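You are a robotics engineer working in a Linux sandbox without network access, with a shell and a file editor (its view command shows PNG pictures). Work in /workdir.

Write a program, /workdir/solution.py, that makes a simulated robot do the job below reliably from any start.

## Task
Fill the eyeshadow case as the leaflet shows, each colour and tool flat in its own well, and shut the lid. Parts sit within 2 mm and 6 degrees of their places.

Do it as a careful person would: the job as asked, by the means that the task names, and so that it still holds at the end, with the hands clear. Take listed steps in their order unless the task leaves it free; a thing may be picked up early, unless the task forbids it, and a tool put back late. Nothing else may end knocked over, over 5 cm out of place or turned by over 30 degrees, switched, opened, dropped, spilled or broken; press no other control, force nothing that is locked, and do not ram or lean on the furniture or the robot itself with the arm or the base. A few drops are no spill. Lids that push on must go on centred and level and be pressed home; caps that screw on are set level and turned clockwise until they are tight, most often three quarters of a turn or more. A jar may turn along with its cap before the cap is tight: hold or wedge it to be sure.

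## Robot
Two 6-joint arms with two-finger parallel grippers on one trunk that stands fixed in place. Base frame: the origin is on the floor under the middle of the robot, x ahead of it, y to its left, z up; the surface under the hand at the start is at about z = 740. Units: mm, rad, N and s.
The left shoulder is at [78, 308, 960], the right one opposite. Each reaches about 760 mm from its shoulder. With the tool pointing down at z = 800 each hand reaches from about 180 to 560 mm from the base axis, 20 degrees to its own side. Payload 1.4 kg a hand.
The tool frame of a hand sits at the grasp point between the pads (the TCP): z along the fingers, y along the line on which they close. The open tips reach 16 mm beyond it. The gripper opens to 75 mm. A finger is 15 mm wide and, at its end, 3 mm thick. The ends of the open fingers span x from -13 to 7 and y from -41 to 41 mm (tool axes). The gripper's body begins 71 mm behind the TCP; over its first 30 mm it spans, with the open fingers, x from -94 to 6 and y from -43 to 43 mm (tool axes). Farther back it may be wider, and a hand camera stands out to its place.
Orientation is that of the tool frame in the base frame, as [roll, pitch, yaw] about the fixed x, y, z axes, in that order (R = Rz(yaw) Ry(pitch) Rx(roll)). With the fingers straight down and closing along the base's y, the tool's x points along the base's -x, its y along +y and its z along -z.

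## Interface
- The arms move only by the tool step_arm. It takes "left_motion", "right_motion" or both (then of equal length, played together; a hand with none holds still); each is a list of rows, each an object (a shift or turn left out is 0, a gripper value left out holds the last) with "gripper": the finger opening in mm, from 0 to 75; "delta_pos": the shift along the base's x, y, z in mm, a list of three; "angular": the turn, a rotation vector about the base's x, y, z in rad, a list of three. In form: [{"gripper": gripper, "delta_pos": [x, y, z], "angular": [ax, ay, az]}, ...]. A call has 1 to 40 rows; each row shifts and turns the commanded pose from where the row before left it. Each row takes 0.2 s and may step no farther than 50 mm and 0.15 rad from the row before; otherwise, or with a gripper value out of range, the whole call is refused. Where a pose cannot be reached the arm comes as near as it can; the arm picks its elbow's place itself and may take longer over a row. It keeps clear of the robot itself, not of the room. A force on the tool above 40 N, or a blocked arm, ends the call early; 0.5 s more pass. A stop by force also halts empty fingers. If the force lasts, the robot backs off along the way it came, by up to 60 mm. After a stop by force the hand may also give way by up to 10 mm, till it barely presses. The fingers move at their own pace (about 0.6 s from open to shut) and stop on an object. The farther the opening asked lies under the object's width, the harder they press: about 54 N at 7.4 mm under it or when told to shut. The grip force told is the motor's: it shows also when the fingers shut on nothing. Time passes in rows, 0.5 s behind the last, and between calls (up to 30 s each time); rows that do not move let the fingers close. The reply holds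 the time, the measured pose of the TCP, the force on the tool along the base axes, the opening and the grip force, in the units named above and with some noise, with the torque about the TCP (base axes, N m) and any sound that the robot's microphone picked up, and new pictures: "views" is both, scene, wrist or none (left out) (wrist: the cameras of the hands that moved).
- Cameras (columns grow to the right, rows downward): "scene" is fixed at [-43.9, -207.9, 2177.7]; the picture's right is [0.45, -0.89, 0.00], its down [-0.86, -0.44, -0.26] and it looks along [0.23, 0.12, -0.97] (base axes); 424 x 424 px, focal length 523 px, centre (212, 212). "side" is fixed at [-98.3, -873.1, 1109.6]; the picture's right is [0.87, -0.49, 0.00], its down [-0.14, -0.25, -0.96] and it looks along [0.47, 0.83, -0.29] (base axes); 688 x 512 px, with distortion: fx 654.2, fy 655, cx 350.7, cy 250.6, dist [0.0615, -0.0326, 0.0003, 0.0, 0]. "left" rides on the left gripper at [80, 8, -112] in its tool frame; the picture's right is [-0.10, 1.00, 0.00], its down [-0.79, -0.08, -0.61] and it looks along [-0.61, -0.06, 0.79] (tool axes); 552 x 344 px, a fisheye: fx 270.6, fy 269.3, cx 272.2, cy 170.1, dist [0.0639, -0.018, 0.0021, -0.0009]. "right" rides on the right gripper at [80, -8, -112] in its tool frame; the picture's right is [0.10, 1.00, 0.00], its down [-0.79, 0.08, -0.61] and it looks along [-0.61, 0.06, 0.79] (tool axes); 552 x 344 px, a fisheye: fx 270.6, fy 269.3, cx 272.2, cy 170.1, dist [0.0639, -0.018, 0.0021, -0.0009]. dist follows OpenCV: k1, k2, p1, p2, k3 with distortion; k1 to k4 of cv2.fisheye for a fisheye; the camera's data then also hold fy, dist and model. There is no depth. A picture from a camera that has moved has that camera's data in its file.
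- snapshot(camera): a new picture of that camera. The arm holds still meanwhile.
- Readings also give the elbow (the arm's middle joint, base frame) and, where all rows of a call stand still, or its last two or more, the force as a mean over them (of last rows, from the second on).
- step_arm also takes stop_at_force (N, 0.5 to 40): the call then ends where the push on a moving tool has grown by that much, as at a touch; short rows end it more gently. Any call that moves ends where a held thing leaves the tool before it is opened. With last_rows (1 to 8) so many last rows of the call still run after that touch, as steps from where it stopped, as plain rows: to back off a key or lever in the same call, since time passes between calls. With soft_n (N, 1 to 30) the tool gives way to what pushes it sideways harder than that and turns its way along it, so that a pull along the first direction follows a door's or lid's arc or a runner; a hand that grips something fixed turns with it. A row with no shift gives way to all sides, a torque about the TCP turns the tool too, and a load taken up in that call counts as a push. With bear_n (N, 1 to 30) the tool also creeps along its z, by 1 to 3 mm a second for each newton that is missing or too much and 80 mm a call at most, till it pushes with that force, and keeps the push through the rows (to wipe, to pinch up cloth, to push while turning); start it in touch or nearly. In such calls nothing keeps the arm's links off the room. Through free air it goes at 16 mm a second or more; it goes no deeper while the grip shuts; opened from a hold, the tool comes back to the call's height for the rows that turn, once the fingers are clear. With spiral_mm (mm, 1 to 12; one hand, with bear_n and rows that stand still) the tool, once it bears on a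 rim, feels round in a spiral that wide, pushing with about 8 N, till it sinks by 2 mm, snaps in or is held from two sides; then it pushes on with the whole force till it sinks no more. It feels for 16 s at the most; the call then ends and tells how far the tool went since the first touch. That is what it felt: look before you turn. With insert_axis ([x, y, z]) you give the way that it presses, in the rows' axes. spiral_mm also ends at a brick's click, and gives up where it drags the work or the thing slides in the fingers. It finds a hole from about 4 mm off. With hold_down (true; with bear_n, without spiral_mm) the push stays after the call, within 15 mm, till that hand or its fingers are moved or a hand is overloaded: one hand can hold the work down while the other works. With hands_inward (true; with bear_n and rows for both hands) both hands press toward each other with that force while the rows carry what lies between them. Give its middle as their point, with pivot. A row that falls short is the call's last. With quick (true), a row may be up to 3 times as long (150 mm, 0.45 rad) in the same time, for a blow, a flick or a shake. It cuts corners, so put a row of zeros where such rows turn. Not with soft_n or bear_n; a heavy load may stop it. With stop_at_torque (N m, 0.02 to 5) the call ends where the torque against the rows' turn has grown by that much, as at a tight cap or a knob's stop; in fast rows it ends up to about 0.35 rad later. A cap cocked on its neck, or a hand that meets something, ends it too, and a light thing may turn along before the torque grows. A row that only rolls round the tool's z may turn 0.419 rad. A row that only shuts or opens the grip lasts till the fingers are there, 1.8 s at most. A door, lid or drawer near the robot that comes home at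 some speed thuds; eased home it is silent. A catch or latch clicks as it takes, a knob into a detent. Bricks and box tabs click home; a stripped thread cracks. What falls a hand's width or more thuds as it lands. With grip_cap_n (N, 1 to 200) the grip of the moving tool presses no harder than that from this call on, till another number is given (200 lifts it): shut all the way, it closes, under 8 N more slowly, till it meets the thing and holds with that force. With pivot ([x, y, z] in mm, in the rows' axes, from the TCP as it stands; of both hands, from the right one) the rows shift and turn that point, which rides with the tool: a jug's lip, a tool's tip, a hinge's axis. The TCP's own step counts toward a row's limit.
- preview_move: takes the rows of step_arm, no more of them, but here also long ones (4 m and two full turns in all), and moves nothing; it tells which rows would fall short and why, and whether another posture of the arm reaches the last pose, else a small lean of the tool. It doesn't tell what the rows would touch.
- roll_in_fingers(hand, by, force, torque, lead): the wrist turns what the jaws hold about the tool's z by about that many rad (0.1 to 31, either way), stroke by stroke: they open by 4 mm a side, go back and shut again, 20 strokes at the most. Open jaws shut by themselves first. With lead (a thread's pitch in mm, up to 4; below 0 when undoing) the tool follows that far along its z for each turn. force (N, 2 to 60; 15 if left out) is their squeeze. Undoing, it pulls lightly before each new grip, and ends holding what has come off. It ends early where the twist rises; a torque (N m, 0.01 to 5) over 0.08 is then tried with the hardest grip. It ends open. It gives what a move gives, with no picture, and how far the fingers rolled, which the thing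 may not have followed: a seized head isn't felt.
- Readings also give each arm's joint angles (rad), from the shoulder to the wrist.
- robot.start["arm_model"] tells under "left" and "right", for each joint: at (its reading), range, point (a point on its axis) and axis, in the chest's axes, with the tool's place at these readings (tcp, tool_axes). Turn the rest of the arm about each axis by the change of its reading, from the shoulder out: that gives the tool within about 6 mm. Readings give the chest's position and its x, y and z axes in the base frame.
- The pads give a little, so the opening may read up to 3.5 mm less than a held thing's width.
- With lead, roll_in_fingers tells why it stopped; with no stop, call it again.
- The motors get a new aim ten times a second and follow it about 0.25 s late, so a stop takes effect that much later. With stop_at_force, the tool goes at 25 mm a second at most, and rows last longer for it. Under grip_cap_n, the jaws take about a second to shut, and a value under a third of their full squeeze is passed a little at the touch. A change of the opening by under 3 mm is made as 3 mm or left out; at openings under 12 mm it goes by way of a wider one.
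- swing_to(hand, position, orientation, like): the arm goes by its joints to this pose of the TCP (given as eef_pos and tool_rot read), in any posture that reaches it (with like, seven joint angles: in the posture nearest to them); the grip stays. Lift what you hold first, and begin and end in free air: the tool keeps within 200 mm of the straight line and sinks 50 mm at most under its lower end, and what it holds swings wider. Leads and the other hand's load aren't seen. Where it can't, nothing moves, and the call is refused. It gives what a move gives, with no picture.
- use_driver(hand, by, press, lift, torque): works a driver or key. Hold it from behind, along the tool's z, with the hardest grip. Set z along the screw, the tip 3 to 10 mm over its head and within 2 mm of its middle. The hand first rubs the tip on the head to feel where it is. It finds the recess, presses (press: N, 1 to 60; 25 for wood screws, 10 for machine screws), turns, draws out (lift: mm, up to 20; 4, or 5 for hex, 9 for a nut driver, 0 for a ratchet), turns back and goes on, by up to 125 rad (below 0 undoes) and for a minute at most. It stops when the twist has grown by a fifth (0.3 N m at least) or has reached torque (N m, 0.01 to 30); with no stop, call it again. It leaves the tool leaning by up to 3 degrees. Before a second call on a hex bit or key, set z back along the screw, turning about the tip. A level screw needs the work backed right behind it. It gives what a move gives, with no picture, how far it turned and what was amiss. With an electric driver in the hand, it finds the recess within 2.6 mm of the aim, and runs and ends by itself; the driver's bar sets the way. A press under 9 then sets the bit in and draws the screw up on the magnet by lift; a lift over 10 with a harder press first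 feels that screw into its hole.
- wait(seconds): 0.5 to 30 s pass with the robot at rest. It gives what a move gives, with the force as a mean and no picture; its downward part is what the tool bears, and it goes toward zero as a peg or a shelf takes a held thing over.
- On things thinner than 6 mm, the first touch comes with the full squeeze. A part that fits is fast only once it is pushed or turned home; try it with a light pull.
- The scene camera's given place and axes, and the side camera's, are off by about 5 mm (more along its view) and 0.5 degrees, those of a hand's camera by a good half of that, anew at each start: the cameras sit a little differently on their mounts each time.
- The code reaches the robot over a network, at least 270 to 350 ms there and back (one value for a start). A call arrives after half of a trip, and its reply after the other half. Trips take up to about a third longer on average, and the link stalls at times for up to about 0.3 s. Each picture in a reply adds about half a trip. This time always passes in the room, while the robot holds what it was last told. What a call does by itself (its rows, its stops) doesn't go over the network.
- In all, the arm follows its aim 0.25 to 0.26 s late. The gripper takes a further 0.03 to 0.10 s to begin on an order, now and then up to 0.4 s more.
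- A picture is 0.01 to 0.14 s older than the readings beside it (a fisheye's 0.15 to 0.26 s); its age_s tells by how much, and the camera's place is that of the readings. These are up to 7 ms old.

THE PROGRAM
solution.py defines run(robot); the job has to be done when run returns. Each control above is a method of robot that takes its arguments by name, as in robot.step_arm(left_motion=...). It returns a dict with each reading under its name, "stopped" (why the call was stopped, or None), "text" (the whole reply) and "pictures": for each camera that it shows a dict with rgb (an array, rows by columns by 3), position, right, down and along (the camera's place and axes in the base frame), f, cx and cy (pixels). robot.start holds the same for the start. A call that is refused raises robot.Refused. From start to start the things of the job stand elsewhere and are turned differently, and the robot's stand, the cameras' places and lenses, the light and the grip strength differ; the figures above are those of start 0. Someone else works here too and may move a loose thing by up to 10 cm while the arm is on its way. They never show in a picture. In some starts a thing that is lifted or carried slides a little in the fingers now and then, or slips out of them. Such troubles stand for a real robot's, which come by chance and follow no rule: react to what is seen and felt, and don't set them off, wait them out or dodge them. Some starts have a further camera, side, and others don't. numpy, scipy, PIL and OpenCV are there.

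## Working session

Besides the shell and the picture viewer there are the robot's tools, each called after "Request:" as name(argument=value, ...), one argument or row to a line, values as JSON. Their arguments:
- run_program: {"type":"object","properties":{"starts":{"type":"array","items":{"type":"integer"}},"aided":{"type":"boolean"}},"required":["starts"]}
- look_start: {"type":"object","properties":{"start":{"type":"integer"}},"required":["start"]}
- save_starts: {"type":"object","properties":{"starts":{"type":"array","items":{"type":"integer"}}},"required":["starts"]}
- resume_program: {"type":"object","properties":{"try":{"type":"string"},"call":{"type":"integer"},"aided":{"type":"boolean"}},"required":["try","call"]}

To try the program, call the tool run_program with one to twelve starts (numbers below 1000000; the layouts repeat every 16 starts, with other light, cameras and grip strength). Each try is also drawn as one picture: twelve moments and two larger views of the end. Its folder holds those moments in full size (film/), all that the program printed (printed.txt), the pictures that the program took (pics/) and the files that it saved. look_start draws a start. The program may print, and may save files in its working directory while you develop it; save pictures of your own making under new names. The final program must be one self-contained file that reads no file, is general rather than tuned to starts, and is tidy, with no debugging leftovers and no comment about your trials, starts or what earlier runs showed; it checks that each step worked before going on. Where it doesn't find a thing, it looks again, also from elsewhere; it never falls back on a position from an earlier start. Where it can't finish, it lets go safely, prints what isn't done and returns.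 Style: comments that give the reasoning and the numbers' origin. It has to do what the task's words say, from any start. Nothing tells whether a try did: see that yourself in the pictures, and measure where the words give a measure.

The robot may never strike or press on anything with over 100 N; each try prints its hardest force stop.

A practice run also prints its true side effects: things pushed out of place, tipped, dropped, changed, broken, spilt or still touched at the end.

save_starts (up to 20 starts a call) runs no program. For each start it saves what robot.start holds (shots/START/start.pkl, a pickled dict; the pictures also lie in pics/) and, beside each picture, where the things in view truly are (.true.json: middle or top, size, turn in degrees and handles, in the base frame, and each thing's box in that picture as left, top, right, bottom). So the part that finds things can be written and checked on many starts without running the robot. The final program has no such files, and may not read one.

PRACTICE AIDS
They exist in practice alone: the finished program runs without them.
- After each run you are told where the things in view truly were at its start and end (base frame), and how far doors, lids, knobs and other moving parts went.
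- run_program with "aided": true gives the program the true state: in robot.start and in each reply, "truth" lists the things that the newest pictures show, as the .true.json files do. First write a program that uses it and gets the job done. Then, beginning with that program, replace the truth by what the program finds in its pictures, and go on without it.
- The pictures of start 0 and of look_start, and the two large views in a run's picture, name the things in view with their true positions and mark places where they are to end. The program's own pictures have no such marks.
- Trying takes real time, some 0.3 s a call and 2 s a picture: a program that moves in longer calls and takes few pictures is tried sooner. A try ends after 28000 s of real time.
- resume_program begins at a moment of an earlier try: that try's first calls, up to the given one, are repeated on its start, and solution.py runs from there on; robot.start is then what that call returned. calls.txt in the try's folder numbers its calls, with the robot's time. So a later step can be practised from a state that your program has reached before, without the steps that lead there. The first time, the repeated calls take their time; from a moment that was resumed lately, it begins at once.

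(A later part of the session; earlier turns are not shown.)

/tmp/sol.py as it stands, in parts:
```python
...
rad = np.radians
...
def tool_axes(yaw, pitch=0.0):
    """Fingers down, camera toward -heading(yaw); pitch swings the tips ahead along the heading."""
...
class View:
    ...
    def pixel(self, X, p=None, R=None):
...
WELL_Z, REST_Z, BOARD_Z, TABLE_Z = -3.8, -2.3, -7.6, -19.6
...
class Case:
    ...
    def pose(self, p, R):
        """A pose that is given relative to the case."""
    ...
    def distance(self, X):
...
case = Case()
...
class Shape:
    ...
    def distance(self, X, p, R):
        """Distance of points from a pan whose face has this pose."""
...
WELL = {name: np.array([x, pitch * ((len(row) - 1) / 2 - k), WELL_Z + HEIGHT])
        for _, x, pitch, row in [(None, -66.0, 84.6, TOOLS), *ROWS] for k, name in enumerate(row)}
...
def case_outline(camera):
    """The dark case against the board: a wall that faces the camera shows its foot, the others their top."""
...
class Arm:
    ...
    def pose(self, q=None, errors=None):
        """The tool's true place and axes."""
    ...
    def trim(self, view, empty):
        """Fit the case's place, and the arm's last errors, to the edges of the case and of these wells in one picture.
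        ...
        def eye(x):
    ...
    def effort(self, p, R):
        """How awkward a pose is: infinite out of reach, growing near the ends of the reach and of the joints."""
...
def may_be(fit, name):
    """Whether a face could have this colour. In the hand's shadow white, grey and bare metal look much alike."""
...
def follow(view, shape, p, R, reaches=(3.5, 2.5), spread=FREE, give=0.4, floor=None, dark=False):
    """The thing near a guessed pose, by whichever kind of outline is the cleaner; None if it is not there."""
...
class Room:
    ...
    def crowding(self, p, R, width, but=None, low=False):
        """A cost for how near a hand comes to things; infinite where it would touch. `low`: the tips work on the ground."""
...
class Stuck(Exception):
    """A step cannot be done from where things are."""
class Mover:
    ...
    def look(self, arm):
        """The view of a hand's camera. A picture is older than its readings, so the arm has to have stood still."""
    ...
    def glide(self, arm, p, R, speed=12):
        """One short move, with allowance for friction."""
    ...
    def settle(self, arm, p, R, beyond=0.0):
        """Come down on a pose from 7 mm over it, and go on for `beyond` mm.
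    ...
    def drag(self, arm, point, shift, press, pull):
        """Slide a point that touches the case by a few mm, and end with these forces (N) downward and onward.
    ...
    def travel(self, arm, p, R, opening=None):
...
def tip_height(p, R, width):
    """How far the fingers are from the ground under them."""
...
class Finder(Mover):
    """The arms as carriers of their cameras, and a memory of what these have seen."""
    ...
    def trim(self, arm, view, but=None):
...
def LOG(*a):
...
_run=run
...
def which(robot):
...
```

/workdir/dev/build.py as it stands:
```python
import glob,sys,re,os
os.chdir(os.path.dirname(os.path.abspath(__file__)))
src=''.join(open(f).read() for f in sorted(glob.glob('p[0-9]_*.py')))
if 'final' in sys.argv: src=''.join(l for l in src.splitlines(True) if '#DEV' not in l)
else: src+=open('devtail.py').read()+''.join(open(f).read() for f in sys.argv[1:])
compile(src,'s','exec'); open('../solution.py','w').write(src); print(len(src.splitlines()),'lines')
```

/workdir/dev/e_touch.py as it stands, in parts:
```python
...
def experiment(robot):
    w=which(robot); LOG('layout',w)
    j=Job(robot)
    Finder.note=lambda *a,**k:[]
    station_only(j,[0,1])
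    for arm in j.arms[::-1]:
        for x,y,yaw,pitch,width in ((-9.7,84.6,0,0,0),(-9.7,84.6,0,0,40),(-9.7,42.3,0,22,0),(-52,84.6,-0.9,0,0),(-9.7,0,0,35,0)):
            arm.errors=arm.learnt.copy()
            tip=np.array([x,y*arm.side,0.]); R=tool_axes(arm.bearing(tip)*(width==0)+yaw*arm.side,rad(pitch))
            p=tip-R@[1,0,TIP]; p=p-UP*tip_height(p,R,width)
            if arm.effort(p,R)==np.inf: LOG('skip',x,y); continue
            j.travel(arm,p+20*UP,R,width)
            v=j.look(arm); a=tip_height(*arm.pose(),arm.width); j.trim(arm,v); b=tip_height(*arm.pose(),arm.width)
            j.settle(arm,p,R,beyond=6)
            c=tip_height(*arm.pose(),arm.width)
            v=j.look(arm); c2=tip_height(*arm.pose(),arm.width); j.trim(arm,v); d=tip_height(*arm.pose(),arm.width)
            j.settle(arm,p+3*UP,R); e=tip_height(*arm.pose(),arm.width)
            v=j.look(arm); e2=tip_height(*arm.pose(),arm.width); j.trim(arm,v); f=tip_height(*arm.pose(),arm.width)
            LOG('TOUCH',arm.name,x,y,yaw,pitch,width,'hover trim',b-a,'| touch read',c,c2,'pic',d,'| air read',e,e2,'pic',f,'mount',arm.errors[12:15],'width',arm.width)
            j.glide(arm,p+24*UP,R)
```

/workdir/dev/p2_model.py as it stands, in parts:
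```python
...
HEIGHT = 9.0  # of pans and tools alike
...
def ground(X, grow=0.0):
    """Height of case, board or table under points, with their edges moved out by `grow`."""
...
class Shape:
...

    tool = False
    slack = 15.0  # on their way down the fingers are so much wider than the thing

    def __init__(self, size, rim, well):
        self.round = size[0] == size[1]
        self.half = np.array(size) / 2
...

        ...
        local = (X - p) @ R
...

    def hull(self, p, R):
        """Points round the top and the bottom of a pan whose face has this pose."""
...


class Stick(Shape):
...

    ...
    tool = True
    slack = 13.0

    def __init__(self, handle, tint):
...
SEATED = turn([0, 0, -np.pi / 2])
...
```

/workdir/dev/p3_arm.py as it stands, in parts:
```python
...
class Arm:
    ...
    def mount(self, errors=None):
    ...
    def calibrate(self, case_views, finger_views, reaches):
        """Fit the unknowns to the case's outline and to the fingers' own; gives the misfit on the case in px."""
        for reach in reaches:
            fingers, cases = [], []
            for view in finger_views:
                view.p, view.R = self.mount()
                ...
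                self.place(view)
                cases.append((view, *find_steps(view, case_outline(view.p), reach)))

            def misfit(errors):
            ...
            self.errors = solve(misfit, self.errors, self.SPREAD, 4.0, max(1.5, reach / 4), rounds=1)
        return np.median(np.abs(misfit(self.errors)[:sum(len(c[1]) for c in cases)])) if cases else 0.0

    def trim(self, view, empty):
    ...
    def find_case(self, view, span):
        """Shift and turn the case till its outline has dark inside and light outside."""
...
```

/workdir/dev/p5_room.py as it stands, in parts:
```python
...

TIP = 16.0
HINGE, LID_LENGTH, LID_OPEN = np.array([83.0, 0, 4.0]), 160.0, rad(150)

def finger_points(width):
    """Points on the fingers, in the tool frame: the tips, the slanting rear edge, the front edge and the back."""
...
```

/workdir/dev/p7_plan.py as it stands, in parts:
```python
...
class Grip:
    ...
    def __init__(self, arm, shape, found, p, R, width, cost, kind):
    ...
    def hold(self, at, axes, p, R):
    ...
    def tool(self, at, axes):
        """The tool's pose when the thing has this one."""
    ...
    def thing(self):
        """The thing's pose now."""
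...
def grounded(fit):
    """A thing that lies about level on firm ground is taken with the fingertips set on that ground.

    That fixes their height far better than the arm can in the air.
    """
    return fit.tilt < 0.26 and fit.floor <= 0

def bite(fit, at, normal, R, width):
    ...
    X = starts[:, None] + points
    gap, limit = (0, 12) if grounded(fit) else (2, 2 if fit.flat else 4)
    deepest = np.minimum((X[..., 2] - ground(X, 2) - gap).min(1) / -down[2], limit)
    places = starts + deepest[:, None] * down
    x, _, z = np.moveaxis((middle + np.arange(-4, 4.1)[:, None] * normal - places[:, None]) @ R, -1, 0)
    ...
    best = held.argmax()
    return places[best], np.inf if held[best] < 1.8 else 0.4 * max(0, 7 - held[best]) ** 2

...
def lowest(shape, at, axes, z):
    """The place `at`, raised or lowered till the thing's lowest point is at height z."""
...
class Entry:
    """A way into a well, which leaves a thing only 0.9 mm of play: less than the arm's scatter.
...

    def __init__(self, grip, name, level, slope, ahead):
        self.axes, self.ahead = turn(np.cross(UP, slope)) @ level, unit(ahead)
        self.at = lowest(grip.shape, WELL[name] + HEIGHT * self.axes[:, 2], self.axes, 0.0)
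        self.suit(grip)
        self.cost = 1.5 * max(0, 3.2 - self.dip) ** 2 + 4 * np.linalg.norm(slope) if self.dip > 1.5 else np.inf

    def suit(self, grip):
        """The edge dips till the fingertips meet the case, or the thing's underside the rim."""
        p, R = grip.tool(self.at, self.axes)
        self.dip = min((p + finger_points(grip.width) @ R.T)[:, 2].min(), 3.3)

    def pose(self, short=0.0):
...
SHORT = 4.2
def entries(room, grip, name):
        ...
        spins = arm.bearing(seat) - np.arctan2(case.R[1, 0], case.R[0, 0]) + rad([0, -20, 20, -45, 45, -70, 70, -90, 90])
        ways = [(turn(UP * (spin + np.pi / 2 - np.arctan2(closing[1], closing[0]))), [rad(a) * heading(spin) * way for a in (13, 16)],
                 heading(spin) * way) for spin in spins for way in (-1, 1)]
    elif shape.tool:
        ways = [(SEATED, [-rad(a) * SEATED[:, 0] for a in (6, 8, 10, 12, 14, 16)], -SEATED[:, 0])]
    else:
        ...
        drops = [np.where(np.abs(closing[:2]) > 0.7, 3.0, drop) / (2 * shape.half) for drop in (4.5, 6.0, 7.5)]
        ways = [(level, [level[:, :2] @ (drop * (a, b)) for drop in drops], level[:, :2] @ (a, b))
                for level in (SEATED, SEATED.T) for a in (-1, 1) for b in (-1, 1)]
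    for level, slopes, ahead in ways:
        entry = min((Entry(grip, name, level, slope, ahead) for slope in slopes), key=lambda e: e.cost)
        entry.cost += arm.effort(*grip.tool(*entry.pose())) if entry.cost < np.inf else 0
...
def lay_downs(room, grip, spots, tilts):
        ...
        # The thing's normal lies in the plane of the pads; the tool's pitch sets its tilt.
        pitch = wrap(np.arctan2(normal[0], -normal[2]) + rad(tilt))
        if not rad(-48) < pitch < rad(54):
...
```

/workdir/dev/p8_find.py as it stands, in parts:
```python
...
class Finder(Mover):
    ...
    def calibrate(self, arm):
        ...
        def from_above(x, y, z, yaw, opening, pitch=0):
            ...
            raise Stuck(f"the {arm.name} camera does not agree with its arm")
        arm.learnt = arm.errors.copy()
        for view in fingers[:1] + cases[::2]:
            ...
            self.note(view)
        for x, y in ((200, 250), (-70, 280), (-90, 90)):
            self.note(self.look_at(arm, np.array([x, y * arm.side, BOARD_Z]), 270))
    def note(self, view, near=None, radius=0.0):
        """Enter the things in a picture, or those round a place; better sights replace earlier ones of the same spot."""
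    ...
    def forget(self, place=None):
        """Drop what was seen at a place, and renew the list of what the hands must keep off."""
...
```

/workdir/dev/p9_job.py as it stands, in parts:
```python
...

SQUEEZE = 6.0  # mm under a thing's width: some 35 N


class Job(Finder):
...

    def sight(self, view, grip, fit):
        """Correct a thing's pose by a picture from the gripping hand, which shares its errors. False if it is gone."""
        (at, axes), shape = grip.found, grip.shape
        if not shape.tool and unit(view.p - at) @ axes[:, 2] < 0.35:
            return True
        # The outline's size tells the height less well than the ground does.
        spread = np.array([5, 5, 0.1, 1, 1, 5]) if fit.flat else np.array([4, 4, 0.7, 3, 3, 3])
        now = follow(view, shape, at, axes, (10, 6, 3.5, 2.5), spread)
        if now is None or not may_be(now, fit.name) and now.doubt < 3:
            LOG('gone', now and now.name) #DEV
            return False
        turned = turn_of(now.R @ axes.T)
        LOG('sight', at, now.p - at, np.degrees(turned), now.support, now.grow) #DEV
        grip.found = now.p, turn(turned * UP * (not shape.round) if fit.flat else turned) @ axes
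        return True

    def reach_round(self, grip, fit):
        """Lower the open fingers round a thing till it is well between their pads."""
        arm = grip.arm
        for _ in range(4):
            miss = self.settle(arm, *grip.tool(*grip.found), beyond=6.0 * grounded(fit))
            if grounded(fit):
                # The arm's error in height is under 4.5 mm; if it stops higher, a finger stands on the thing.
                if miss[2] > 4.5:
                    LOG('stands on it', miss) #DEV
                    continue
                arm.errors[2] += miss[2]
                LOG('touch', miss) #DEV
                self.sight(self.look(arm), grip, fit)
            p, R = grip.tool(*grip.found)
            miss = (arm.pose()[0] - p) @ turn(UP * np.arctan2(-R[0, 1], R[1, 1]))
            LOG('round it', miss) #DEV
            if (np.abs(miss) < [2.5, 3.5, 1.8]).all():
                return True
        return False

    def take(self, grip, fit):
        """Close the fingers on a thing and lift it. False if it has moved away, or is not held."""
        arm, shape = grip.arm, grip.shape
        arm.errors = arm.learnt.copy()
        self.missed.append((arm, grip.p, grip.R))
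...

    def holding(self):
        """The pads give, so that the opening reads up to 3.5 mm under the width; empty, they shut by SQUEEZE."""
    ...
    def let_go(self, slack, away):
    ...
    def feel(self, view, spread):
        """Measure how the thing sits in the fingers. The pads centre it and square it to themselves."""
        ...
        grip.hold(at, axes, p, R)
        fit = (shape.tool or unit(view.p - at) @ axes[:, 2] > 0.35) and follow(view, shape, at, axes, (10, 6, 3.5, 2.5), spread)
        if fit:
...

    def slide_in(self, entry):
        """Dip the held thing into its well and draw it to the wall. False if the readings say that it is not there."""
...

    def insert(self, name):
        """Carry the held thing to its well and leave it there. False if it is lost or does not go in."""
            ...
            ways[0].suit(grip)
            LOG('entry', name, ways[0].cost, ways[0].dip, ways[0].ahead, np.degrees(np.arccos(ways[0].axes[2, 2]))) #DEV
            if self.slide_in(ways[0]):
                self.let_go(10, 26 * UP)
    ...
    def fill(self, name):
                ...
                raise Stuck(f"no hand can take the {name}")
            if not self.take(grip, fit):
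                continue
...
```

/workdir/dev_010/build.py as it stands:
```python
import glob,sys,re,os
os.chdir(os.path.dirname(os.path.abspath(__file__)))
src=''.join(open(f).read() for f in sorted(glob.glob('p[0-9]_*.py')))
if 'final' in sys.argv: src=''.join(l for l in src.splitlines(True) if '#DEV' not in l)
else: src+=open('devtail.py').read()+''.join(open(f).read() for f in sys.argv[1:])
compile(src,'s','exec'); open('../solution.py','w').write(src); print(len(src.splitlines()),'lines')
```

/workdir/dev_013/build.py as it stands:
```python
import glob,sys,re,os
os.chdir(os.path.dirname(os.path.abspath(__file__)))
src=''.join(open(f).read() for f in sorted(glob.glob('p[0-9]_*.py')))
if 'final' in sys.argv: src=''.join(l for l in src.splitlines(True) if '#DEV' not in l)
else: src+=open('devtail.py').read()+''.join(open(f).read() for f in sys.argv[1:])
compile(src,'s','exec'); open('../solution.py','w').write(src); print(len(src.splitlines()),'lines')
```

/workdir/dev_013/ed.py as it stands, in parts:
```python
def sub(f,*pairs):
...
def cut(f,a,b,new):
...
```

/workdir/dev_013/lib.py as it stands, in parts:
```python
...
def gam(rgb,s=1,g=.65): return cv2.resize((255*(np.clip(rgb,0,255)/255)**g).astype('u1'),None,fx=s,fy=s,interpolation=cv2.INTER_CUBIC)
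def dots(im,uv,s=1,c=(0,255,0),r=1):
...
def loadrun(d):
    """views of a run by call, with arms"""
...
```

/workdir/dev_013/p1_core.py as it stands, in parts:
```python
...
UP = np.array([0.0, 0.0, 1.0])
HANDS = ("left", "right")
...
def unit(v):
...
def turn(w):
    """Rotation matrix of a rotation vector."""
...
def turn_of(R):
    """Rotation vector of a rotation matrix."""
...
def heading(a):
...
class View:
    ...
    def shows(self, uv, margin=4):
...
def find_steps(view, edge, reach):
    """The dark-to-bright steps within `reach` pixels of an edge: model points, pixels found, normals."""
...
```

```bash
cd /workdir; for s in 16 18 21 23 25 28; do echo == $s; grep -h "TOUCH" runs/015_start$s/log.txt | cut -d' ' -f4- | sed 's/hover trim/ht/; s/touch read/tr/; s/air read/ar/; s/width.*//' ; done
```

```text
== 16
right -9.70 84.60 0 0 0 ht 0.39 | tr 0.94 0.93 pic 1.32 | ar 1.75 1.75 pic 1.52 mount [-1.89  2.25  0.86] 
right -9.70 84.60 0 0 40 ht -0.07 | tr 0.35 0.35 pic 1.47 | ar 1.97 1.97 pic 1.50 mount [-1.89  2.25  0.86] 
right -9.70 42.30 0 22 0 ht 1.23 | tr 0.70 0.68 pic 1.58 | ar 2.74 2.65 pic 2.18 mount [-1.89  2.25  0.86] 
right -52 84.60 -0.90 0 0 ht 1.23 | tr 1.46 1.46 pic 1.79 | ar 3.17 3.19 pic 2.63 mount [-1.89  2.25  0.86] 
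right -9.70 0 0 35 0 ht 2.30 | tr 1.60 1.60 pic 1.58 | ar 2.10 2.10 pic 1.70 mount [-1.89  2.25  0.86] 
left -9.70 84.60 0 0 0 ht 0.64 | tr 0.51 0.51 pic 0.91 | ar 2.67 2.67 pic 2.31 mount [-2.89 -0.25  0.14] 
left -9.70 84.60 0 0 40 ht 0.11 | tr -0.39 -0.39 pic 0.74 | ar 1.41 1.41 pic 0.84 mount [-2.89 -0.25  0.14] 
left -9.70 42.30 0 22 0 ht 0.73 | tr -0.08 0.02 pic 0.98 | ar 3.89 3.89 pic 3.83 mount [-2.89 -0.25  0.14] 
left -52 84.60 -0.90 0 0 ht 0.78 | tr 0.53 0.53 pic 0.75 | ar 2.91 2.71 pic 2.18 mount [-2.89 -0.25  0.14] 
left -9.70 0 0 35 0 ht 1.44 | tr 0.58 0.58 pic 0.91 | ar 6.16 6.06 pic 5.88 mount [-2.89 -0.25  0.14] 
== 18
right -9.70 84.60 0 0 0 ht 0.25 | tr 0.85 0.85 pic 1.05 | ar 1.43 1.33 pic 1.13 mount [-0.85 -0.49  0.89] 
right -9.70 84.60 0 0 40 ht -0.33 | tr 0.07 0.17 pic 1.14 | ar 3.35 3.21 pic 3.09 mount [-0.85 -0.49  0.89] 
right -9.70 42.30 0 22 0 ht 1.04 | tr 0.16 0.15 pic 1.18 | ar 2.88 2.78 pic 2.46 mount [-0.85 -0.49  0.89] 
right -52 84.60 -0.90 0 0 ht 0.99 | tr 1.00 1.00 pic 1.18 | ar 2.84 2.74 pic 2.56 mount [-0.85 -0.49  0.89] 
right -9.70 0 0 35 0 ht 2.01 | tr 0.98 0.98 pic 1.13 | ar 2.65 2.65 pic 2.64 mount [-0.85 -0.49  0.89] 
left -9.70 84.60 0 0 0 ht 0.70 | tr 0.85 0.85 pic 1.44 | ar 3.33 3.33 pic 2.92 mount [-0.23 -0.74 -0.32] 
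left -9.70 84.60 0 0 40 ht -0.11 | tr -0.07 -0.07 pic 1.51 | ar 2.04 2.04 pic 1.52 mount [-0.23 -0.74 -0.32] 
left -9.70 42.30 0 22 0 ht 1.51 | tr 0.14 0.14 pic 1.55 | ar 2.38 2.28 pic 1.73 mount [-0.23 -0.74 -0.32] 
left -52 84.60 -0.90 0 0 ht 1.67 | tr 1.13 1.13 pic 1.54 | ar 2.21 2.16 pic 1.55 mount [-0.23 -0.74 -0.32] 
left -9.70 0 0 35 0 ht 2.82 | tr 1.18 1.18 pic 1.34 | ar 3.07 3.05 pic 2.80 mount [-0.23 -0.74 -0.32] 
== 21
right -9.70 84.60 0 0 0 ht 0.38 | tr -0.08 0.12 pic 0.25 | ar 2.67 2.57 pic 2.21 mount [-3.23  0.11  8.17] 
right -9.70 84.60 0 0 40 ht -0.88 | tr -0.89 -0.89 pic 0.38 | ar 2.35 2.25 pic 1.70 mount [-3.23  0.11  8.17] 
right -9.70 42.30 0 22 0 ht 1.42 | tr -0.35 -0.35 pic 0.61 | ar 1.66 1.56 pic 1.48 mount [-3.23  0.11  8.17] 
right -52 84.60 -0.90 0 0 ht 1.58 | tr 0.79 0.79 pic 0.86 | ar 5.00 5.00 pic 4.65 mount [-3.23  0.11  8.17] 
right -9.70 0 0 35 0 ht 3.41 | tr 0.65 0.65 pic 0.68 | ar 4.02 4.02 pic 3.39 mount [-3.23  0.11  8.17] 
left -9.70 42.30 0 22 0 ht 0.78 | tr 0.99 0.99 pic 1.26 | ar 3.06 3.06 pic 2.91 mount [-4.4  -1.96  5.37] 
left -52 84.60 -0.90 0 0 ht 0.48 | tr 0.79 0.78 pic 0.95 | ar 2.15 2.04 pic 1.44 mount [-4.4  -1.96  5.37] 
left -9.70 0 0 35 0 ht -0.24 | tr 1.10 1.00 pic 1.65 | ar 6.59 6.59 pic 6.61 mount [-4.4  -1.96  5.37] 
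== 23
right -9.70 84.60 0 0 0 ht 0.78 | tr 0.86 0.86 pic 1.10 | ar 1.51 1.51 pic 1.34 mount [-1.96  1.4  -1.37] 
right -9.70 84.60 0 0 40 ht 0.33 | tr 0.24 0.24 pic 1.25 | ar 3.68 3.58 pic 3.21 mount [-1.96  1.4  -1.37] 
right -9.70 42.30 0 22 0 ht 1.58 | tr 0.39 0.38 pic 1.27 | ar 2.14 2.04 pic 1.46 mount [-1.96  1.4  -1.37] 
right -52 84.60 -0.90 0 0 ht 1.68 | tr 1.15 1.15 pic 1.63 | ar 3.25 3.15 pic 2.43 mount [-1.96  1.4  -1.37] 
right -9.70 0 0 35 0 ht 2.46 | tr 1.42 1.42 pic 1.25 | ar 4.76 4.75 pic 4.32 mount [-1.96  1.4  -1.37] 
left -9.70 84.60 0 0 0 ht 0.00 | tr -4.57 -4.56 pic -4.56 | ar 1.23 1.13 pic 1.13 mount [-2.15 -2.45 -1.63] 
left -9.70 84.60 0 0 40 ht 0.00 | tr -0.93 -0.93 pic -0.93 | ar 1.86 1.96 pic 1.96 mount [-2.15 -2.45 -1.63] 
left -9.70 42.30 0 22 0 ht 0.00 | tr -0.02 -0.02 pic -0.02 | ar 4.22 4.13 pic 4.13 mount [-2.15 -2.45 -1.63] 
left -52 84.60 -0.90 0 0 ht 0.00 | tr -0.90 -0.90 pic -0.90 | ar 1.69 1.79 pic 1.79 mount [-2.15 -2.45 -1.63] 
left -9.70 0 0 35 0 ht 0.00 | tr 1.13 1.23 pic 1.23 | ar 4.05 4.14 pic 4.14 mount [-2.15 -2.45 -1.63] 
== 25
right -9.70 84.60 0 0 0 ht 0.60 | tr 1.18 1.18 pic 1.37 | ar 1.46 1.46 pic 1.29 mount [ 3.63 -0.55 -4.92] 
right -9.70 84.60 0 0 40 ht 0.61 | tr 1.05 1.05 pic 1.09 | ar 4.09 4.09 pic 4.12 mount [ 3.63 -0.55 -4.92] 
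right -9.70 42.30 0 22 0 ht 1.51 | tr 1.20 1.20 pic 1.25 | ar 2.14 2.11 pic 2.00 mount [ 3.63 -0.55 -4.92] 
right -52 84.60 -0.90 0 0 ht 1.38 | tr 1.52 1.52 pic 1.66 | ar 3.74 3.74 pic 3.35 mount [ 3.63 -0.55 -4.92] 
right -9.70 0 0 35 0 ht 1.84 | tr 1.27 1.27 pic 1.09 | ar 1.82 1.82 pic 1.79 mount [ 3.63 -0.55 -4.92] 
left -9.70 84.60 0 0 0 ht 0.31 | tr 0.58 0.48 pic 1.17 | ar 2.67 2.57 pic 2.33 mount [-1.4   1.09  2.23] 
left -9.70 84.60 0 0 40 ht 0.49 | tr 0.09 0.23 pic 1.17 | ar 3.07 2.96 pic 2.84 mount [-1.4   1.09  2.23] 
left -9.70 42.30 0 22 0 ht 0.68 | tr -0.23 -0.03 pic 1.41 | ar 2.76 2.35 pic 1.58 mount [-1.4   1.09  2.23] 
left -52 84.60 -0.90 0 0 ht 0.59 | tr 0.92 0.92 pic 1.12 | ar 1.89 1.89 pic 1.50 mount [-1.4   1.09  2.23] 
left -9.70 0 0 35 0 ht 1.57 | tr 2.18 2.08 pic 2.18 | ar 7.20 7.10 pic 7.06 mount [-1.4   1.09  2.23] 
== 28
right -9.70 84.60 0 0 0 ht 0.73 | tr 1.28 1.28 pic 1.28 | ar 3.03 2.93 pic 2.97 mount [ 3.82 -1.25 -1.82] 
right -9.70 84.60 0 0 40 ht 0.60 | tr 1.03 1.03 pic 1.29 | ar 2.77 2.77 pic 2.55 mount [ 3.82 -1.25 -1.82] 
right -9.70 42.30 0 22 0 ht 1.17 | tr 0.60 0.60 pic 1.25 | ar 2.69 2.59 pic 2.10 mount [ 3.82 -1.25 -1.82] 
right -52 84.60 -0.90 0 0 ht 1.35 | tr 1.22 1.21 pic 1.00 | ar 3.09 3.09 pic 2.65 mount [ 3.82 -1.25 -1.82] 
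right -9.70 0 0 35 0 ht 1.65 | tr 1.03 1.04 pic 1.12 | ar 2.80 2.80 pic 2.22 mount [ 3.82 -1.25 -1.82] 
left -9.70 84.60 0 0 0 ht 1.10 | tr 0.58 0.58 pic 0.85 | ar 3.38 3.38 pic 2.59 mount [ 4.16  1.43 -2.52] 
left -9.70 84.60 0 0 40 ht -0.25 | tr -0.89 -0.89 pic 0.94 | ar 2.38 2.28 pic 1.61 mount [ 4.16  1.43 -2.52] 
left -9.70 42.30 0 22 0 ht -0.03 | tr -0.39 -0.39 pic 1.07 | ar 2.84 2.74 pic 2.42 mount [ 4.16  1.43 -2.52] 
left -52 84.60 -0.90 0 0 ht 0.58 | tr 0.66 0.67 pic 1.10 | ar 2.17 2.17 pic 1.73 mount [ 4.16  1.43 -2.52] 
left -9.70 0 0 35 0 ht 0.68 | tr 0.67 0.66 pic 0.91 | ar 2.27 2.37 pic 2.00 mount [ 4.16  1.43 -2.52] 
```

```bash
cd /workdir; grep -h "calibrated\|trim" runs/015_start23/log.txt | grep -v TOUCH | cut -c1-170 | sed -n '1,5p;16,22p'; grep -h "calibrated" runs/015_start21/log.txt| cut -c1-200
cat > dev/t_tmp.py <<'E'
from lib import *
import re
for s in (2,10,13,12,7):
    r,get,calls=loadrun(f'014_start{s}')
    for l in open(f'/workdir/runs/014_start{s}/log.txt'):
        w=l.split()
        if len(w)>2 and w[2]=='touch':
            c=min(k for k in calls if k>int(w[0])); a,v=get(c); p,R=a.pose()
            fl=[x for x in r['views'] if x['call']==c][0]['filled']
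            t0=tip_height(p,R,a.width); d=case.distance(p)
            if d>75 or d<12: continue
            n=a.trim(v,[x for x in WELL if x not in fl])
            print(s,c,a.name,p.round(),'d',round(d),'read %.1f'%t0,'pic %.1f'%tip_height(*a.pose(),a.width) if n else None)
E
cd dev; python3 t_tmp.py
```

```text
23 55 calibrated left 0.51 [-27.94  54.95   1.56   1.9    1.05   0.87   4.64   0.84 -10.36  -0.12   0.16  -0.01  -2.15  -2.45  -1.63  -0.26  -0.03   0.03]
49 118 calibrated right 0.35 [-19.83  -8.78  -1.43   0.25  -0.41   2.5    0.75   3.83  -3.27  -0.57  -0.58  -0.48  -1.96   1.4   -1.37  -0.02   0.01   0.05]
58 136 trim [ 0.83 -0.85 -0.27 -0.6  -0.05 -0.01  0.05  0.27 -0.01] 0.97
60 141 trim [-0.53  1.37  0.37 -0.72 -0.07 -0.04  0.03  0.3   0.01] 0.95
62 145 trim [ 0.09 -0.8  -0.04 -0.52 -0.08 -0.05 -0.03  0.28  0.  ] 0.94
89 206 trim [ 0.47 -0.7  -0.12 -1.35 -0.16 -0.11 -0.09  0.34 -0.25] 0.90
91 210 trim [-0.98  1.56  0.2  -1.07 -0.13 -0.1  -0.08  0.36 -0.24] 0.91
96 224 trim [ 0.96 -0.01 -0.52  0.02  0.    0.01  0.01 -0.01  0.01] 0.24
98 229 trim [ 0.5  -0.37 -0.61  0.32  0.04  0.02 -0.01 -0.04  0.01] 0.27
100 233 trim [-0.6  -1.02 -0.67  0.1   0.02  0.01  0.    0.02  0.01] 0.26
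103 240 trim [ 1.54 -0.7  -0.07  0.19  0.04  0.04  0.03  0.01 -0.01] 0.32
105 245 trim [ 0.2   4.82 -0.25 -0.21 -0.05 -0.05 -0.04 -0.04  0.01] 0.32
22 52 calibrated left 0.23 [ 1.5  -2.76  0.04  1.04  0.49 -0.26 -1.87  1.98  0.62 -0.03 -0.53 -0.36 -4.4  -1.96  5.37 -0.01 -0.01 -0.05]
48 112 calibrated right 0.35 [-10.12 -10.58   0.18   0.18  -0.16   2.28   0.19   3.31  -3.09  -0.9   -0.45  -0.29  -3.23   0.11   8.17  -0.29   0.07   0.22]
12 198 left [ 80. 184.   6.] d 49 read -2.7 pic -0.5
12 215 right [  50. -191.    8.] d 56 read -0.7 pic -1.1Traceback (most recent call last):
  File "/workdir/dev/t_tmp.py", line 8, in <module>
    c=min(k for k in calls if k>int(w[0])); a,v=get(c); p,R=a.pose()
ValueError: min() iterable argument is empty
```

```bash
cd /workdir/dev; sed -i 's/c=min(k for k in calls if k>int(w\[0\]));/c=min([k for k in calls if k>int(w[0])]+[calls[-1]]);/; s/if d>75 or d<12/if d>110 or -3<d<12/' t_tmp.py; python3 t_tmp.py
cat > t_tmp2.py <<'E'
from lib import *
r,get,calls=loadrun('015_start23')
ims=[]
for c in calls[2:9]+[96]:
    a,v=get(c); im=gam(v.rgb); case.p,case.R=np.zeros(3),np.eye(3)
    dots(im,v.pixel(case_outline(v.p)[:,0])); ims.append(im)
cv2.imwrite('/workdir/v/a.png',np.vstack([np.hstack(ims[:2]),np.hstack(ims[2:4]),np.hstack(ims[4:6]),np.hstack(ims[6:8])])[...,::-1])
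E
python3 t_tmp2.py; grep station ../runs/015_start23/log.txt; cat ../shots/7/pics/*scene*.true.json | python3 -c "
import json,sys
d=json.load(sys.stdin)
for t in (d if isinstance(d,list) else d.get('things',d)):
    if 'pan' not in t['name']: print({k:v for k,v in t.items() if k!='box'})" | cut -c1-260
```

```text
13 173 right [-28. -24.  17.] d -51 read 0.9 pic 1.5
13 175 right [-31. -20.  17.] d -48 read 0.5 pic 1.4
13 200 right [-33. -23.  18.] d -44 read -0.0 pic 1.4
12 90 right [-67.  73.  17.] d -13 read 0.5 pic 0.5
12 178 right [ 11. -21.  18.] d -69 read 0.6 pic 0.5
12 198 left [ 80. 184.   6.] d 49 read -2.7 pic -0.5
12 215 right [  50. -191.    8.] d 56 read -0.7 pic -1.1
12 245 left [54. 31. 44.] d -26 read 26.8 pic 27.3
7 86 right [-66.  80.  17.] d -14 read 1.0 pic 1.6
7 148 right [ 55. -31.  16.] d -27 read -0.5 pic -1.8
7 170 left [ 11. 186.   7.] d 50 read -2.4 pic -0.1
7 194 right [ 10. -21.  16.] d -70 read 0.0 pic 0.0
7 211 left [ 80. 187.   6.] d 53 read -3.8 pic -0.5
7 213 left [ 84. 184.   5.] d 50 read -4.1 pic -0.9
7 236 left [-38. 111.  19.] d -25 read 0.2 pic 0.8
```

View /workdir/v/a.png

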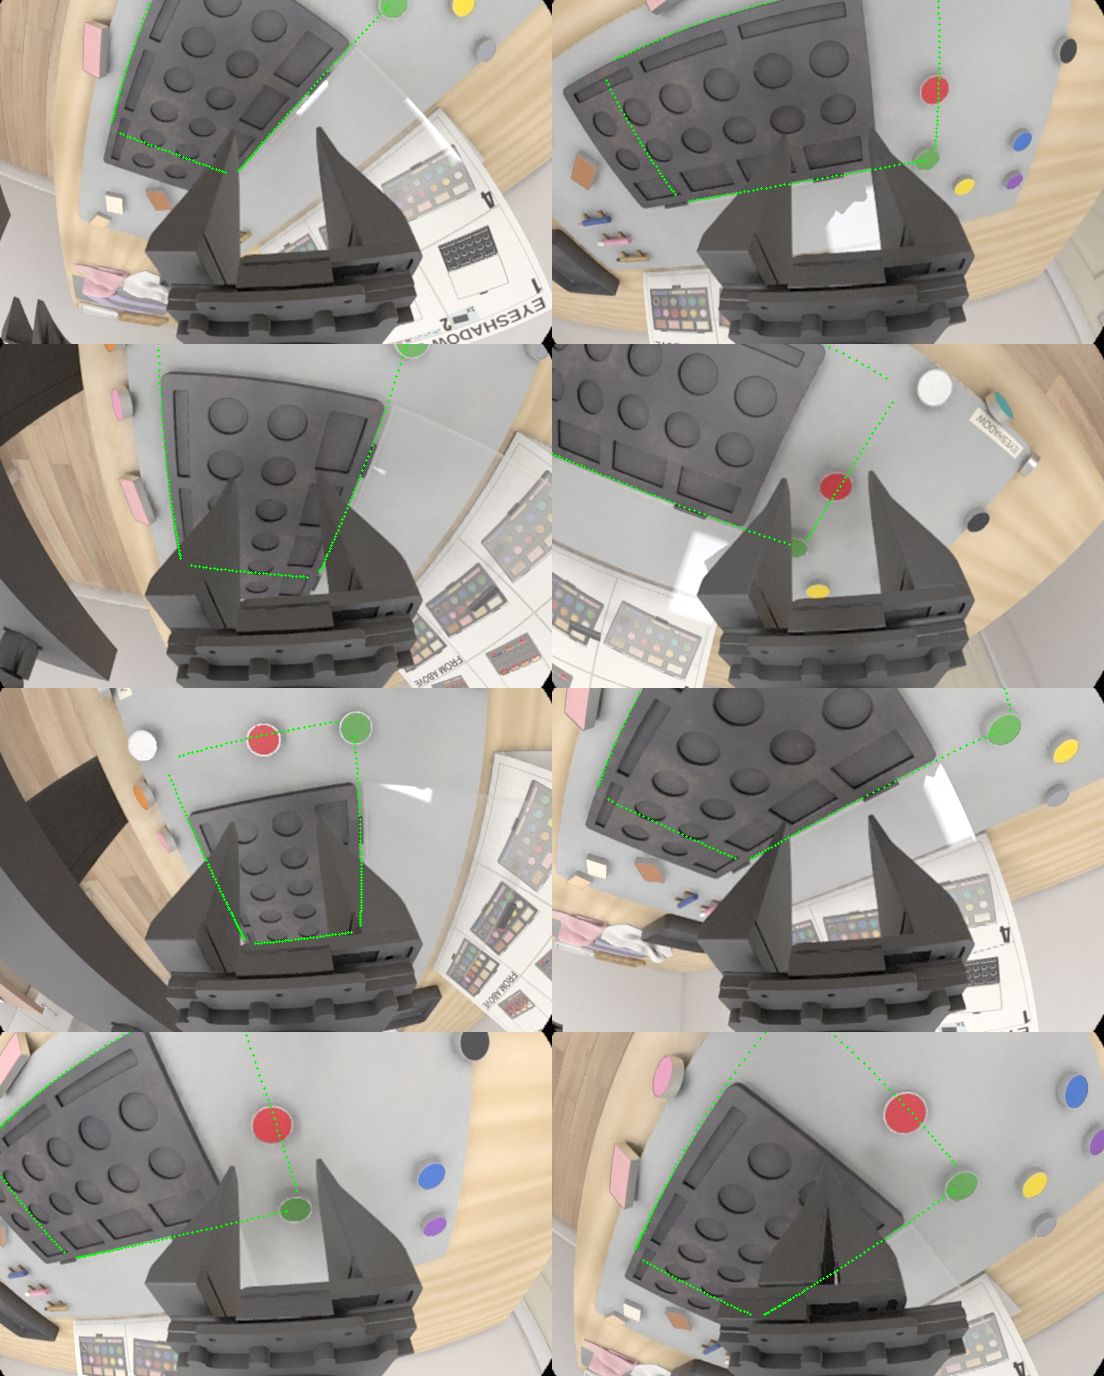

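```bash
cd /workdir
cd dev; python3 - <<'E'
from ed import *
sub('p5_room.py','TIP = 16.0\n','TIP = 17.1  # where the fingers touch: 1 mm beyond their given length\n')
sub('p2_model.py','    slack = 15.0  # on their way down the fingers are so much wider than the thing\n',
 '    slack = 15.0  # on their way down the fingers are so much wider than the thing\n    bare = 3.2  # so much of it is left below the fingertips, to go into the well\n',
 '    slack = 13.0\n','    slack, bare = 13.0, 0.5\n')
sub('p7_plan.py',
'''    """A thing that lies about level on firm ground is taken with the fingertips set on that ground.

    That fixes their height far better than the arm can in the air.
    """
''','''    """Whether a thing lies about level on firm ground, so that the fingertips can feel for its height."""
''',
'''    gap, limit = (0, 12) if grounded(fit) else (2, 2 if fit.flat else 4)
    deepest = np.minimum((X[..., 2] - ground(X, 2) - gap).min(1) / -down[2], limit)
''','''    floor = ground(X, 2) + (0.5 if grounded(fit) else 2)
    if grounded(fit):
        floor = np.maximum(floor, at[2] - HEIGHT + fit.shape.bare)
    deepest = np.minimum((X[..., 2] - floor).min(1) / -down[2], 12 if grounded(fit) else 2 if fit.flat else 4)
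''',
'0.4 * max(0, 7 - held[best]) ** 2','0.4 * max(0, 7 - 1.5 * grounded(fit) - held[best]) ** 2',
'''    def __init__(self, grip, name, level, slope, ahead):
        self.axes, self.ahead = turn(np.cross(UP, slope)) @ level, unit(ahead)
        self.at = lowest(grip.shape, WELL[name] + HEIGHT * self.axes[:, 2], self.axes, 0.0)
        self.suit(grip)
        self.cost = 1.5 * max(0, 3.2 - self.dip) ** 2 + 4 * np.linalg.norm(slope) if self.dip > 1.5 else np.inf

    def suit(self, grip):
        """The edge dips till the fingertips meet the case, or the thing's underside the rim."""
        p, R = grip.tool(self.at, self.axes)
        self.dip = min((p + finger_points(grip.width) @ R.T)[:, 2].min(), 3.3)
''','''    def __init__(self, grip, name, level, slope, walls):
        self.axes, self.walls, self.ahead = turn(np.cross(UP, slope)) @ level, np.array(walls), unit(sum(walls))
        self.at = lowest(grip.shape, WELL[name] + HEIGHT * self.axes[:, 2], self.axes, 0.0)
        self.suit(grip)
        # The pads' rubber does not slide on the case, so the fingertips should stay clear of it.
        self.cost = 0.6 * max(0, 5.2 - self.headroom) ** 2 + 4 * np.linalg.norm(slope) if self.headroom > 2 else np.inf

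    def suit(self, grip):
        """The edge dips till the fingertips meet the case, or the thing's underside the rim."""
        p, R = grip.tool(self.at, self.axes)
        self.headroom = (p + finger_points(grip.width) @ R.T)[:, 2].min()
        self.dip = min(self.headroom, 3.5)
''',
'''for a in (13, 16)],
                 heading(spin) * way)''','''for a in (13, 16, 19)],
                 [heading(spin) * way])''',
'(6, 8, 10, 12, 14, 16)], -SEATED[:, 0])]','(7, 9, 11, 13, 15)], [-SEATED[:, 0]])]',
'for drop in drops], level[:, :2] @ (a, b))','for drop in drops], [a * level[:, 0], b * level[:, 1]])',
'''    for level, slopes, ahead in ways:
        entry = min((Entry(grip, name, level, slope, ahead)''','''    for level, slopes, walls in ways:
        entry = min((Entry(grip, name, level, slope, walls)''',
'np.arctan2(normal[0], -normal[2])','np.arctan2(-normal[0], -normal[2])')

cut('p9_job.py','    def sight(','    def holding(','''    def sight(self, view, grip, fit):
        """Correct a thing's pose by a picture from the gripping hand, which shares its errors. False if it is gone."""
        (at, axes), shape = grip.found, grip.shape
        if not shape.tool and unit(view.p - at) @ axes[:, 2] < STEEP or not view.shows(view.pixel(at), 12):
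            LOG('blind') #DEV
            return True
        # The outline's size tells the height less well than the ground does.
        spread = np.array([5, 5, 0.1, 1, 1, 5]) if fit.flat else np.array([4, 4, 0.7, 3, 3, 3])
        now = follow(view, shape, at, axes, (10, 6, 3.5, 2.5), spread)
        if now is None or not may_be(now, fit.name) and now.doubt < 3:
            LOG('gone', now and now.name) #DEV
            return False
        turned = turn_of(now.R @ axes.T)
        LOG('sight', at, now.p - at, np.degrees(turned), now.support, now.grow) #DEV
        grip.found = now.p, turn(turned * UP * (not shape.round) if fit.flat else turned) @ axes
        return True

    def reach_round(self, grip, fit, touch, deep):
        """Lower the open fingers round a thing till it is well between their pads.

        Away from the case the arm knows its height only within 5 mm, so it may first `touch` the ground.
        A thing that is not yet meant for its well is held best if the fingers stay that `deep`.
        """
        arm, bias = grip.arm, np.zeros(3)

        def goal(low):
            p, R = grip.tool(*grip.found)
            return p - low * tip_height(p, R, arm.width) * UP, R

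        for _ in range(5):
            low = touch or deep
            p, R = goal(low)
            miss = self.settle(arm, p + bias, R, beyond=7.0 if touch else 3.0 * deep) + bias
            bias -= 0.5 * miss * [1, 1, not low]
            if touch:
                # If it stops over 4 mm early, a finger stands on something.
                touch = miss[2] > 4
                arm.errors[2] += miss[2] * (not touch)
                LOG('touch', miss) #DEV
                if not self.sight(self.look(arm), grip, fit) and touch:
                    return False
            p, R = goal(deep)
            miss = (arm.pose()[0] - p) @ turn(UP * np.arctan2(-R[0, 1], R[1, 1]))
            LOG('round it', miss) #DEV
            if not touch and (np.abs(miss) < [2.5, 4, 1.2 if grounded(fit) and not deep else 2]).all() and low == deep:
                return True
        return not touch and (np.abs(miss) < [3.5, 4.5, 2]).all()

    def take(self, grip, fit, direct):
        """Close the fingers on a thing and lift it. False if it has moved away, or is not held."""
        arm, shape, (at, axes) = grip.arm, grip.shape, grip.found
        arm.errors = arm.learnt.copy()
        self.missed.append((arm, grip.p, grip.R))
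        back = unit(UP - grip.R[:, 2]) * max(24, shape.hull(at, axes)[:, 2].max() - (grip.p + TIP * grip.R[:, 2])[2] + 14)
        # On a slanting hand the camera hangs low, and has to be raised to see a pan's face.
        eye = grip.p + back + grip.R @ arm.mount()[0]
        lift = next((h * UP for h in range(0, 81, 20) if shape.tool or unit(eye + h * UP - at) @ axes[:, 2] > STEEP + 0.05), 0 * UP)
        if not self.travel(arm, grip.p + back + lift, grip.R, grip.width + shape.slack):
            return False
        view = self.look(arm)
        on_case = case.distance(fit.p) < 0 and self.trim(arm, view)
        if not self.sight(view, grip, fit):
            self.forget(fit.p)
            self.note(view, fit.p, 130)
            return False
        if lift.any():
            self.glide(arm, grip.tool(*grip.found)[0] + back, grip.R)
        touch = grounded(fit) and not on_case
        if not self.reach_round(grip, fit, touch, touch and not direct):
            self.glide(arm, grip.p + back, grip.R)
            return False
        self.grip(arm, grip.width - SQUEEZE)
        LOG('closed', arm.width, arm.squeeze) #DEV
        self.held = grip
        if self.holding():
            grip.hold(*grip.found, *arm.pose())
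            self.feel(self.look(arm), np.array([3, 3, 0.2, 5, 5, 2]))
            self.glide(arm, arm.pose()[0] + back, grip.R)
        if not self.holding():
            LOG('NOT HELD', arm.width) #DEV
            self.let_go(shape.slack, back)
            return False
        self.forget(fit.p)
        return True

''')
cut('p9_job.py','    def slide_in(','    def insert(','''    def slide_in(self, entry, name):
        """Dip the held thing into its well and draw it to the wall. False if it does not get there."""
        grip, arm, bias = self.held, self.held.arm, np.zeros(3)

        def off():
            """From where it should end: the least way onward to any of the walls, aside and up."""
            d = (grip.thing()[0] - entry.pose()[0]) @ case.R
            LOG('   off', entry.walls @ d, d @ np.cross(UP, entry.ahead), d[2], np.degrees(turn_of(grip.thing()[1] @ entry.pose()[1].T)), 'tips', tip_height(*arm.pose(), grip.width)) #DEV
            return (entry.walls @ d).min(), (entry.walls @ d).max(), abs(d @ np.cross(UP, entry.ahead)), d[2]

        for _ in range(4):
            p, R = grip.tool(*entry.pose(SHORT))
            bias -= 0.5 * (self.settle(arm, p + bias, R, beyond=4.0) + bias) * [1, 1, 0]
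            least, most, aside, up = off()
            if not self.holding():
                return False
            if least < -8.5 or most > 0.5 or aside > 2.5 or up > 2.4:
                continue
            # Under load the links give, so that the readings run ahead: a picture has to tell how far it has come.
            for pull in (2.2, 3.2, 4.2):
                at, axes = grip.thing()
                self.drag(arm, at - HEIGHT * axes[:, 2], (entry.pose(-1.5)[0] - at) * [1, 1, 0], 1.2, pull)
                off() #DEV
                view = self.look(arm)
                if not self.holding():
                    return False
                if self.trim(arm, view, name):
                    self.feel(view, np.array([1, 1, 0.5, 4, 4, 2]))
                least, most, aside, up = off()
                if least > -0.6:
                    break
            if least > -2 and most < 2.5 and aside < 2.5:
                return True
        return False

''')
sub('p9_job.py','self.slide_in(ways[0])','self.slide_in(ways[0], name)','ways[0].cost, ways[0].dip,','ways[0].cost, ways[0].headroom,',
 'if not self.take(grip, fit):','if not self.take(grip, fit, direct):',
 "SQUEEZE = 6.0  # mm under a thing's width: some 35 N\n","SQUEEZE = 6.0  # mm under a thing's width: some 35 N\nSTEEP = 0.5  # a pan's face is measured only if the cosine of the view on it is over this\n",
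 'unit(view.p - at) @ axes[:, 2] > 0.35) and follow','unit(view.p - at) @ axes[:, 2] > STEEP) and follow')

sub('p3_arm.py','''gives the misfit on the case in px."""''','''gives the share of the first that fits."""''',
'''                cases.append((view, *find_steps(view, case_outline(view.p), reach)))
''','''                cases.append((view, *find_steps(view, case_outline(view.p), reach)))
''',
'''        return np.median(np.abs(misfit(self.errors)[:sum(len(c[1]) for c in cases)])) if cases else 0.0
''','''        hits = (np.abs(misfit(self.errors)[:sum(len(c[1]) for c in cases)]) < 1.5).sum()
        return hits / max(1, sum(v.shows(v.pixel(case_outline(v.p)[:, 0]), 6).sum() for v in case_views))
''')
cut('p8_find.py','        cases = []\n','        arm.learnt = arm.errors.copy()','''        # The first picture has to show an end of the case, or it could be anywhere along its sides.
        for first in ((-40, 150, 150, 0, 75), (-20, 190, 190, -0.6, 75), (-70, 90, 190, 0.6, 75)):
            arm.errors[:12], cases = 0, []
            for stop in (first, (-10, 60, 75, 0.8, 45), (0, 40, 70, -0.5, 45), (-10, 110, 65, 1.3, 45),
                         (10, 100, 100, -1.0, 45), (30, 10, 60, 0.2, 45, 24), (20, 130, 50, 0.4, 45)):
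                cases.append(from_above(*stop))
                arm.find_case(cases[-1], 64 if len(cases) == 1 else 24)
                arm.calibrate(cases, fingers, (14, 8, 5))
            support = arm.calibrate(cases, fingers, (3, 3))
            LOG('calibrated', arm.name, support, arm.errors) #DEV
            if support > 0.75:
                break
        else:
            raise Stuck(f"the {arm.name} camera does not agree with its arm")
''')
sub('p8_find.py','((200, 250), (-70, 280), (-90, 90))','((235, 250), (-70, 280), (-90, 90))')
E
cat > t_tmp2.py <<'E'
from lib import *
for s in (16,21,23,28):
    r,get,calls=loadrun(f'015_start{s}')
    for h in HANDS:
        cs=[v['call'] for v in r['views'] if v['hand']==h][:9]
        vs=[get(c)[1] for c in cs]; a=get(cs[0])[0]
        print(s,h,round(a.calibrate(vs[2:],vs[:2],(3,)),2))
E
python3 t_tmp2.py; sed -n '/^def match/,/^def around/p' p1_core.py
```

```text
16 left 0.92
16 right 0.89
21 left 0.88
21 right 0.87
23 left 0.52
23 right 0.92
28 left 0.91
28 right 0.88
def match(view, outlines, xs, ys, yaws, gap):
    """The shift and turn of some (image, edge) pairs that best puts dark inside the edges and light outside."""
    shifts = np.array([(x, y, 0) for x in xs for y in ys], np.float32)
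    best = (-np.inf,)
    for yaw in yaws:
        score = 0
        for image, edge in outlines:
            uv = [view.pixel((edge[:, 0] + d * edge[:, 2]) @ turn([0, 0, yaw]).T + shifts[:, None]) for d in (-gap, gap)]
            inner, outer = (view.sample(image, at) for at in uv)
            contrast = np.clip((outer - inner) / (np.abs(outer) + 5), -0.4, 0.4) / 0.4
            score = score + (contrast * view.shows(uv[0]) * view.shows(uv[1])).mean(1) / len(outlines)
        best = max(best, (score.max(), yaw, int(score.argmax())))
    return shifts[best[2]].astype(float), best[1], best[0]


def around(middle, span, step):
```

```bash
cd /workdir; cat > dev/e_full.py <<'E'
CAP=2100
def experiment(robot):
    w=which(robot); LOG('layout',w)
    su=Finder.set_up
    def set_up(j):
        su(j); arm=j.arms[1]
        for x,y,pitch,width in ((-95,-60,0,0),(-95,40,0,0)):
            arm.errors=arm.learnt.copy()
            tip=np.array([x,y,BOARD_Z]); R=tool_axes(0,rad(pitch))
            p=tip-R@[1,0,TIP]; p=p-UP*tip_height(p,R,width)
            if arm.effort(p,R)==np.inf or j.room.crowding(p,R,0,low=True)>0.5: continue
            j.travel(arm,p+24*UP,R,width); j.settle(arm,p,R,beyond=6)
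            v=j.look(arm); c2=tip_height(*arm.pose(),arm.width); j.trim(arm,v); d=tip_height(*arm.pose(),arm.width)
            LOG('TOUCH',arm.name,arm.pose()[0],'read',c2,'pic',d)
            j.glide(arm,p+28*UP,R)
    Finder.set_up=set_up
    _run(robot)
E
python3 dev/build.py e_full.py; cd dev; timeout 500 python3 t_plan.py 0 5 2>&1 | tail -45 | cut -c1-150
```

```text
2158 lines
0 [ 384. -110.] 7s app:r12 bru:r12 pen:r12 ros:r7 bro:r-10 whi:l-10 yel:l27 ora:r14 red:l7 pin:l14 pur:l27 gre:l7 tea:l-10 blu:l0 gre:l14 bla:r33
5 [496. -62.] 4s app:r12(5/7) brush:NONE[ 177. -236.    7.] pen:r0 pea:r27 cha:r14 ros:r14 whi:l27 yel:l33 red:l21 pin:l27 pur:l33(1/4) gre:l21 tea:l0
```

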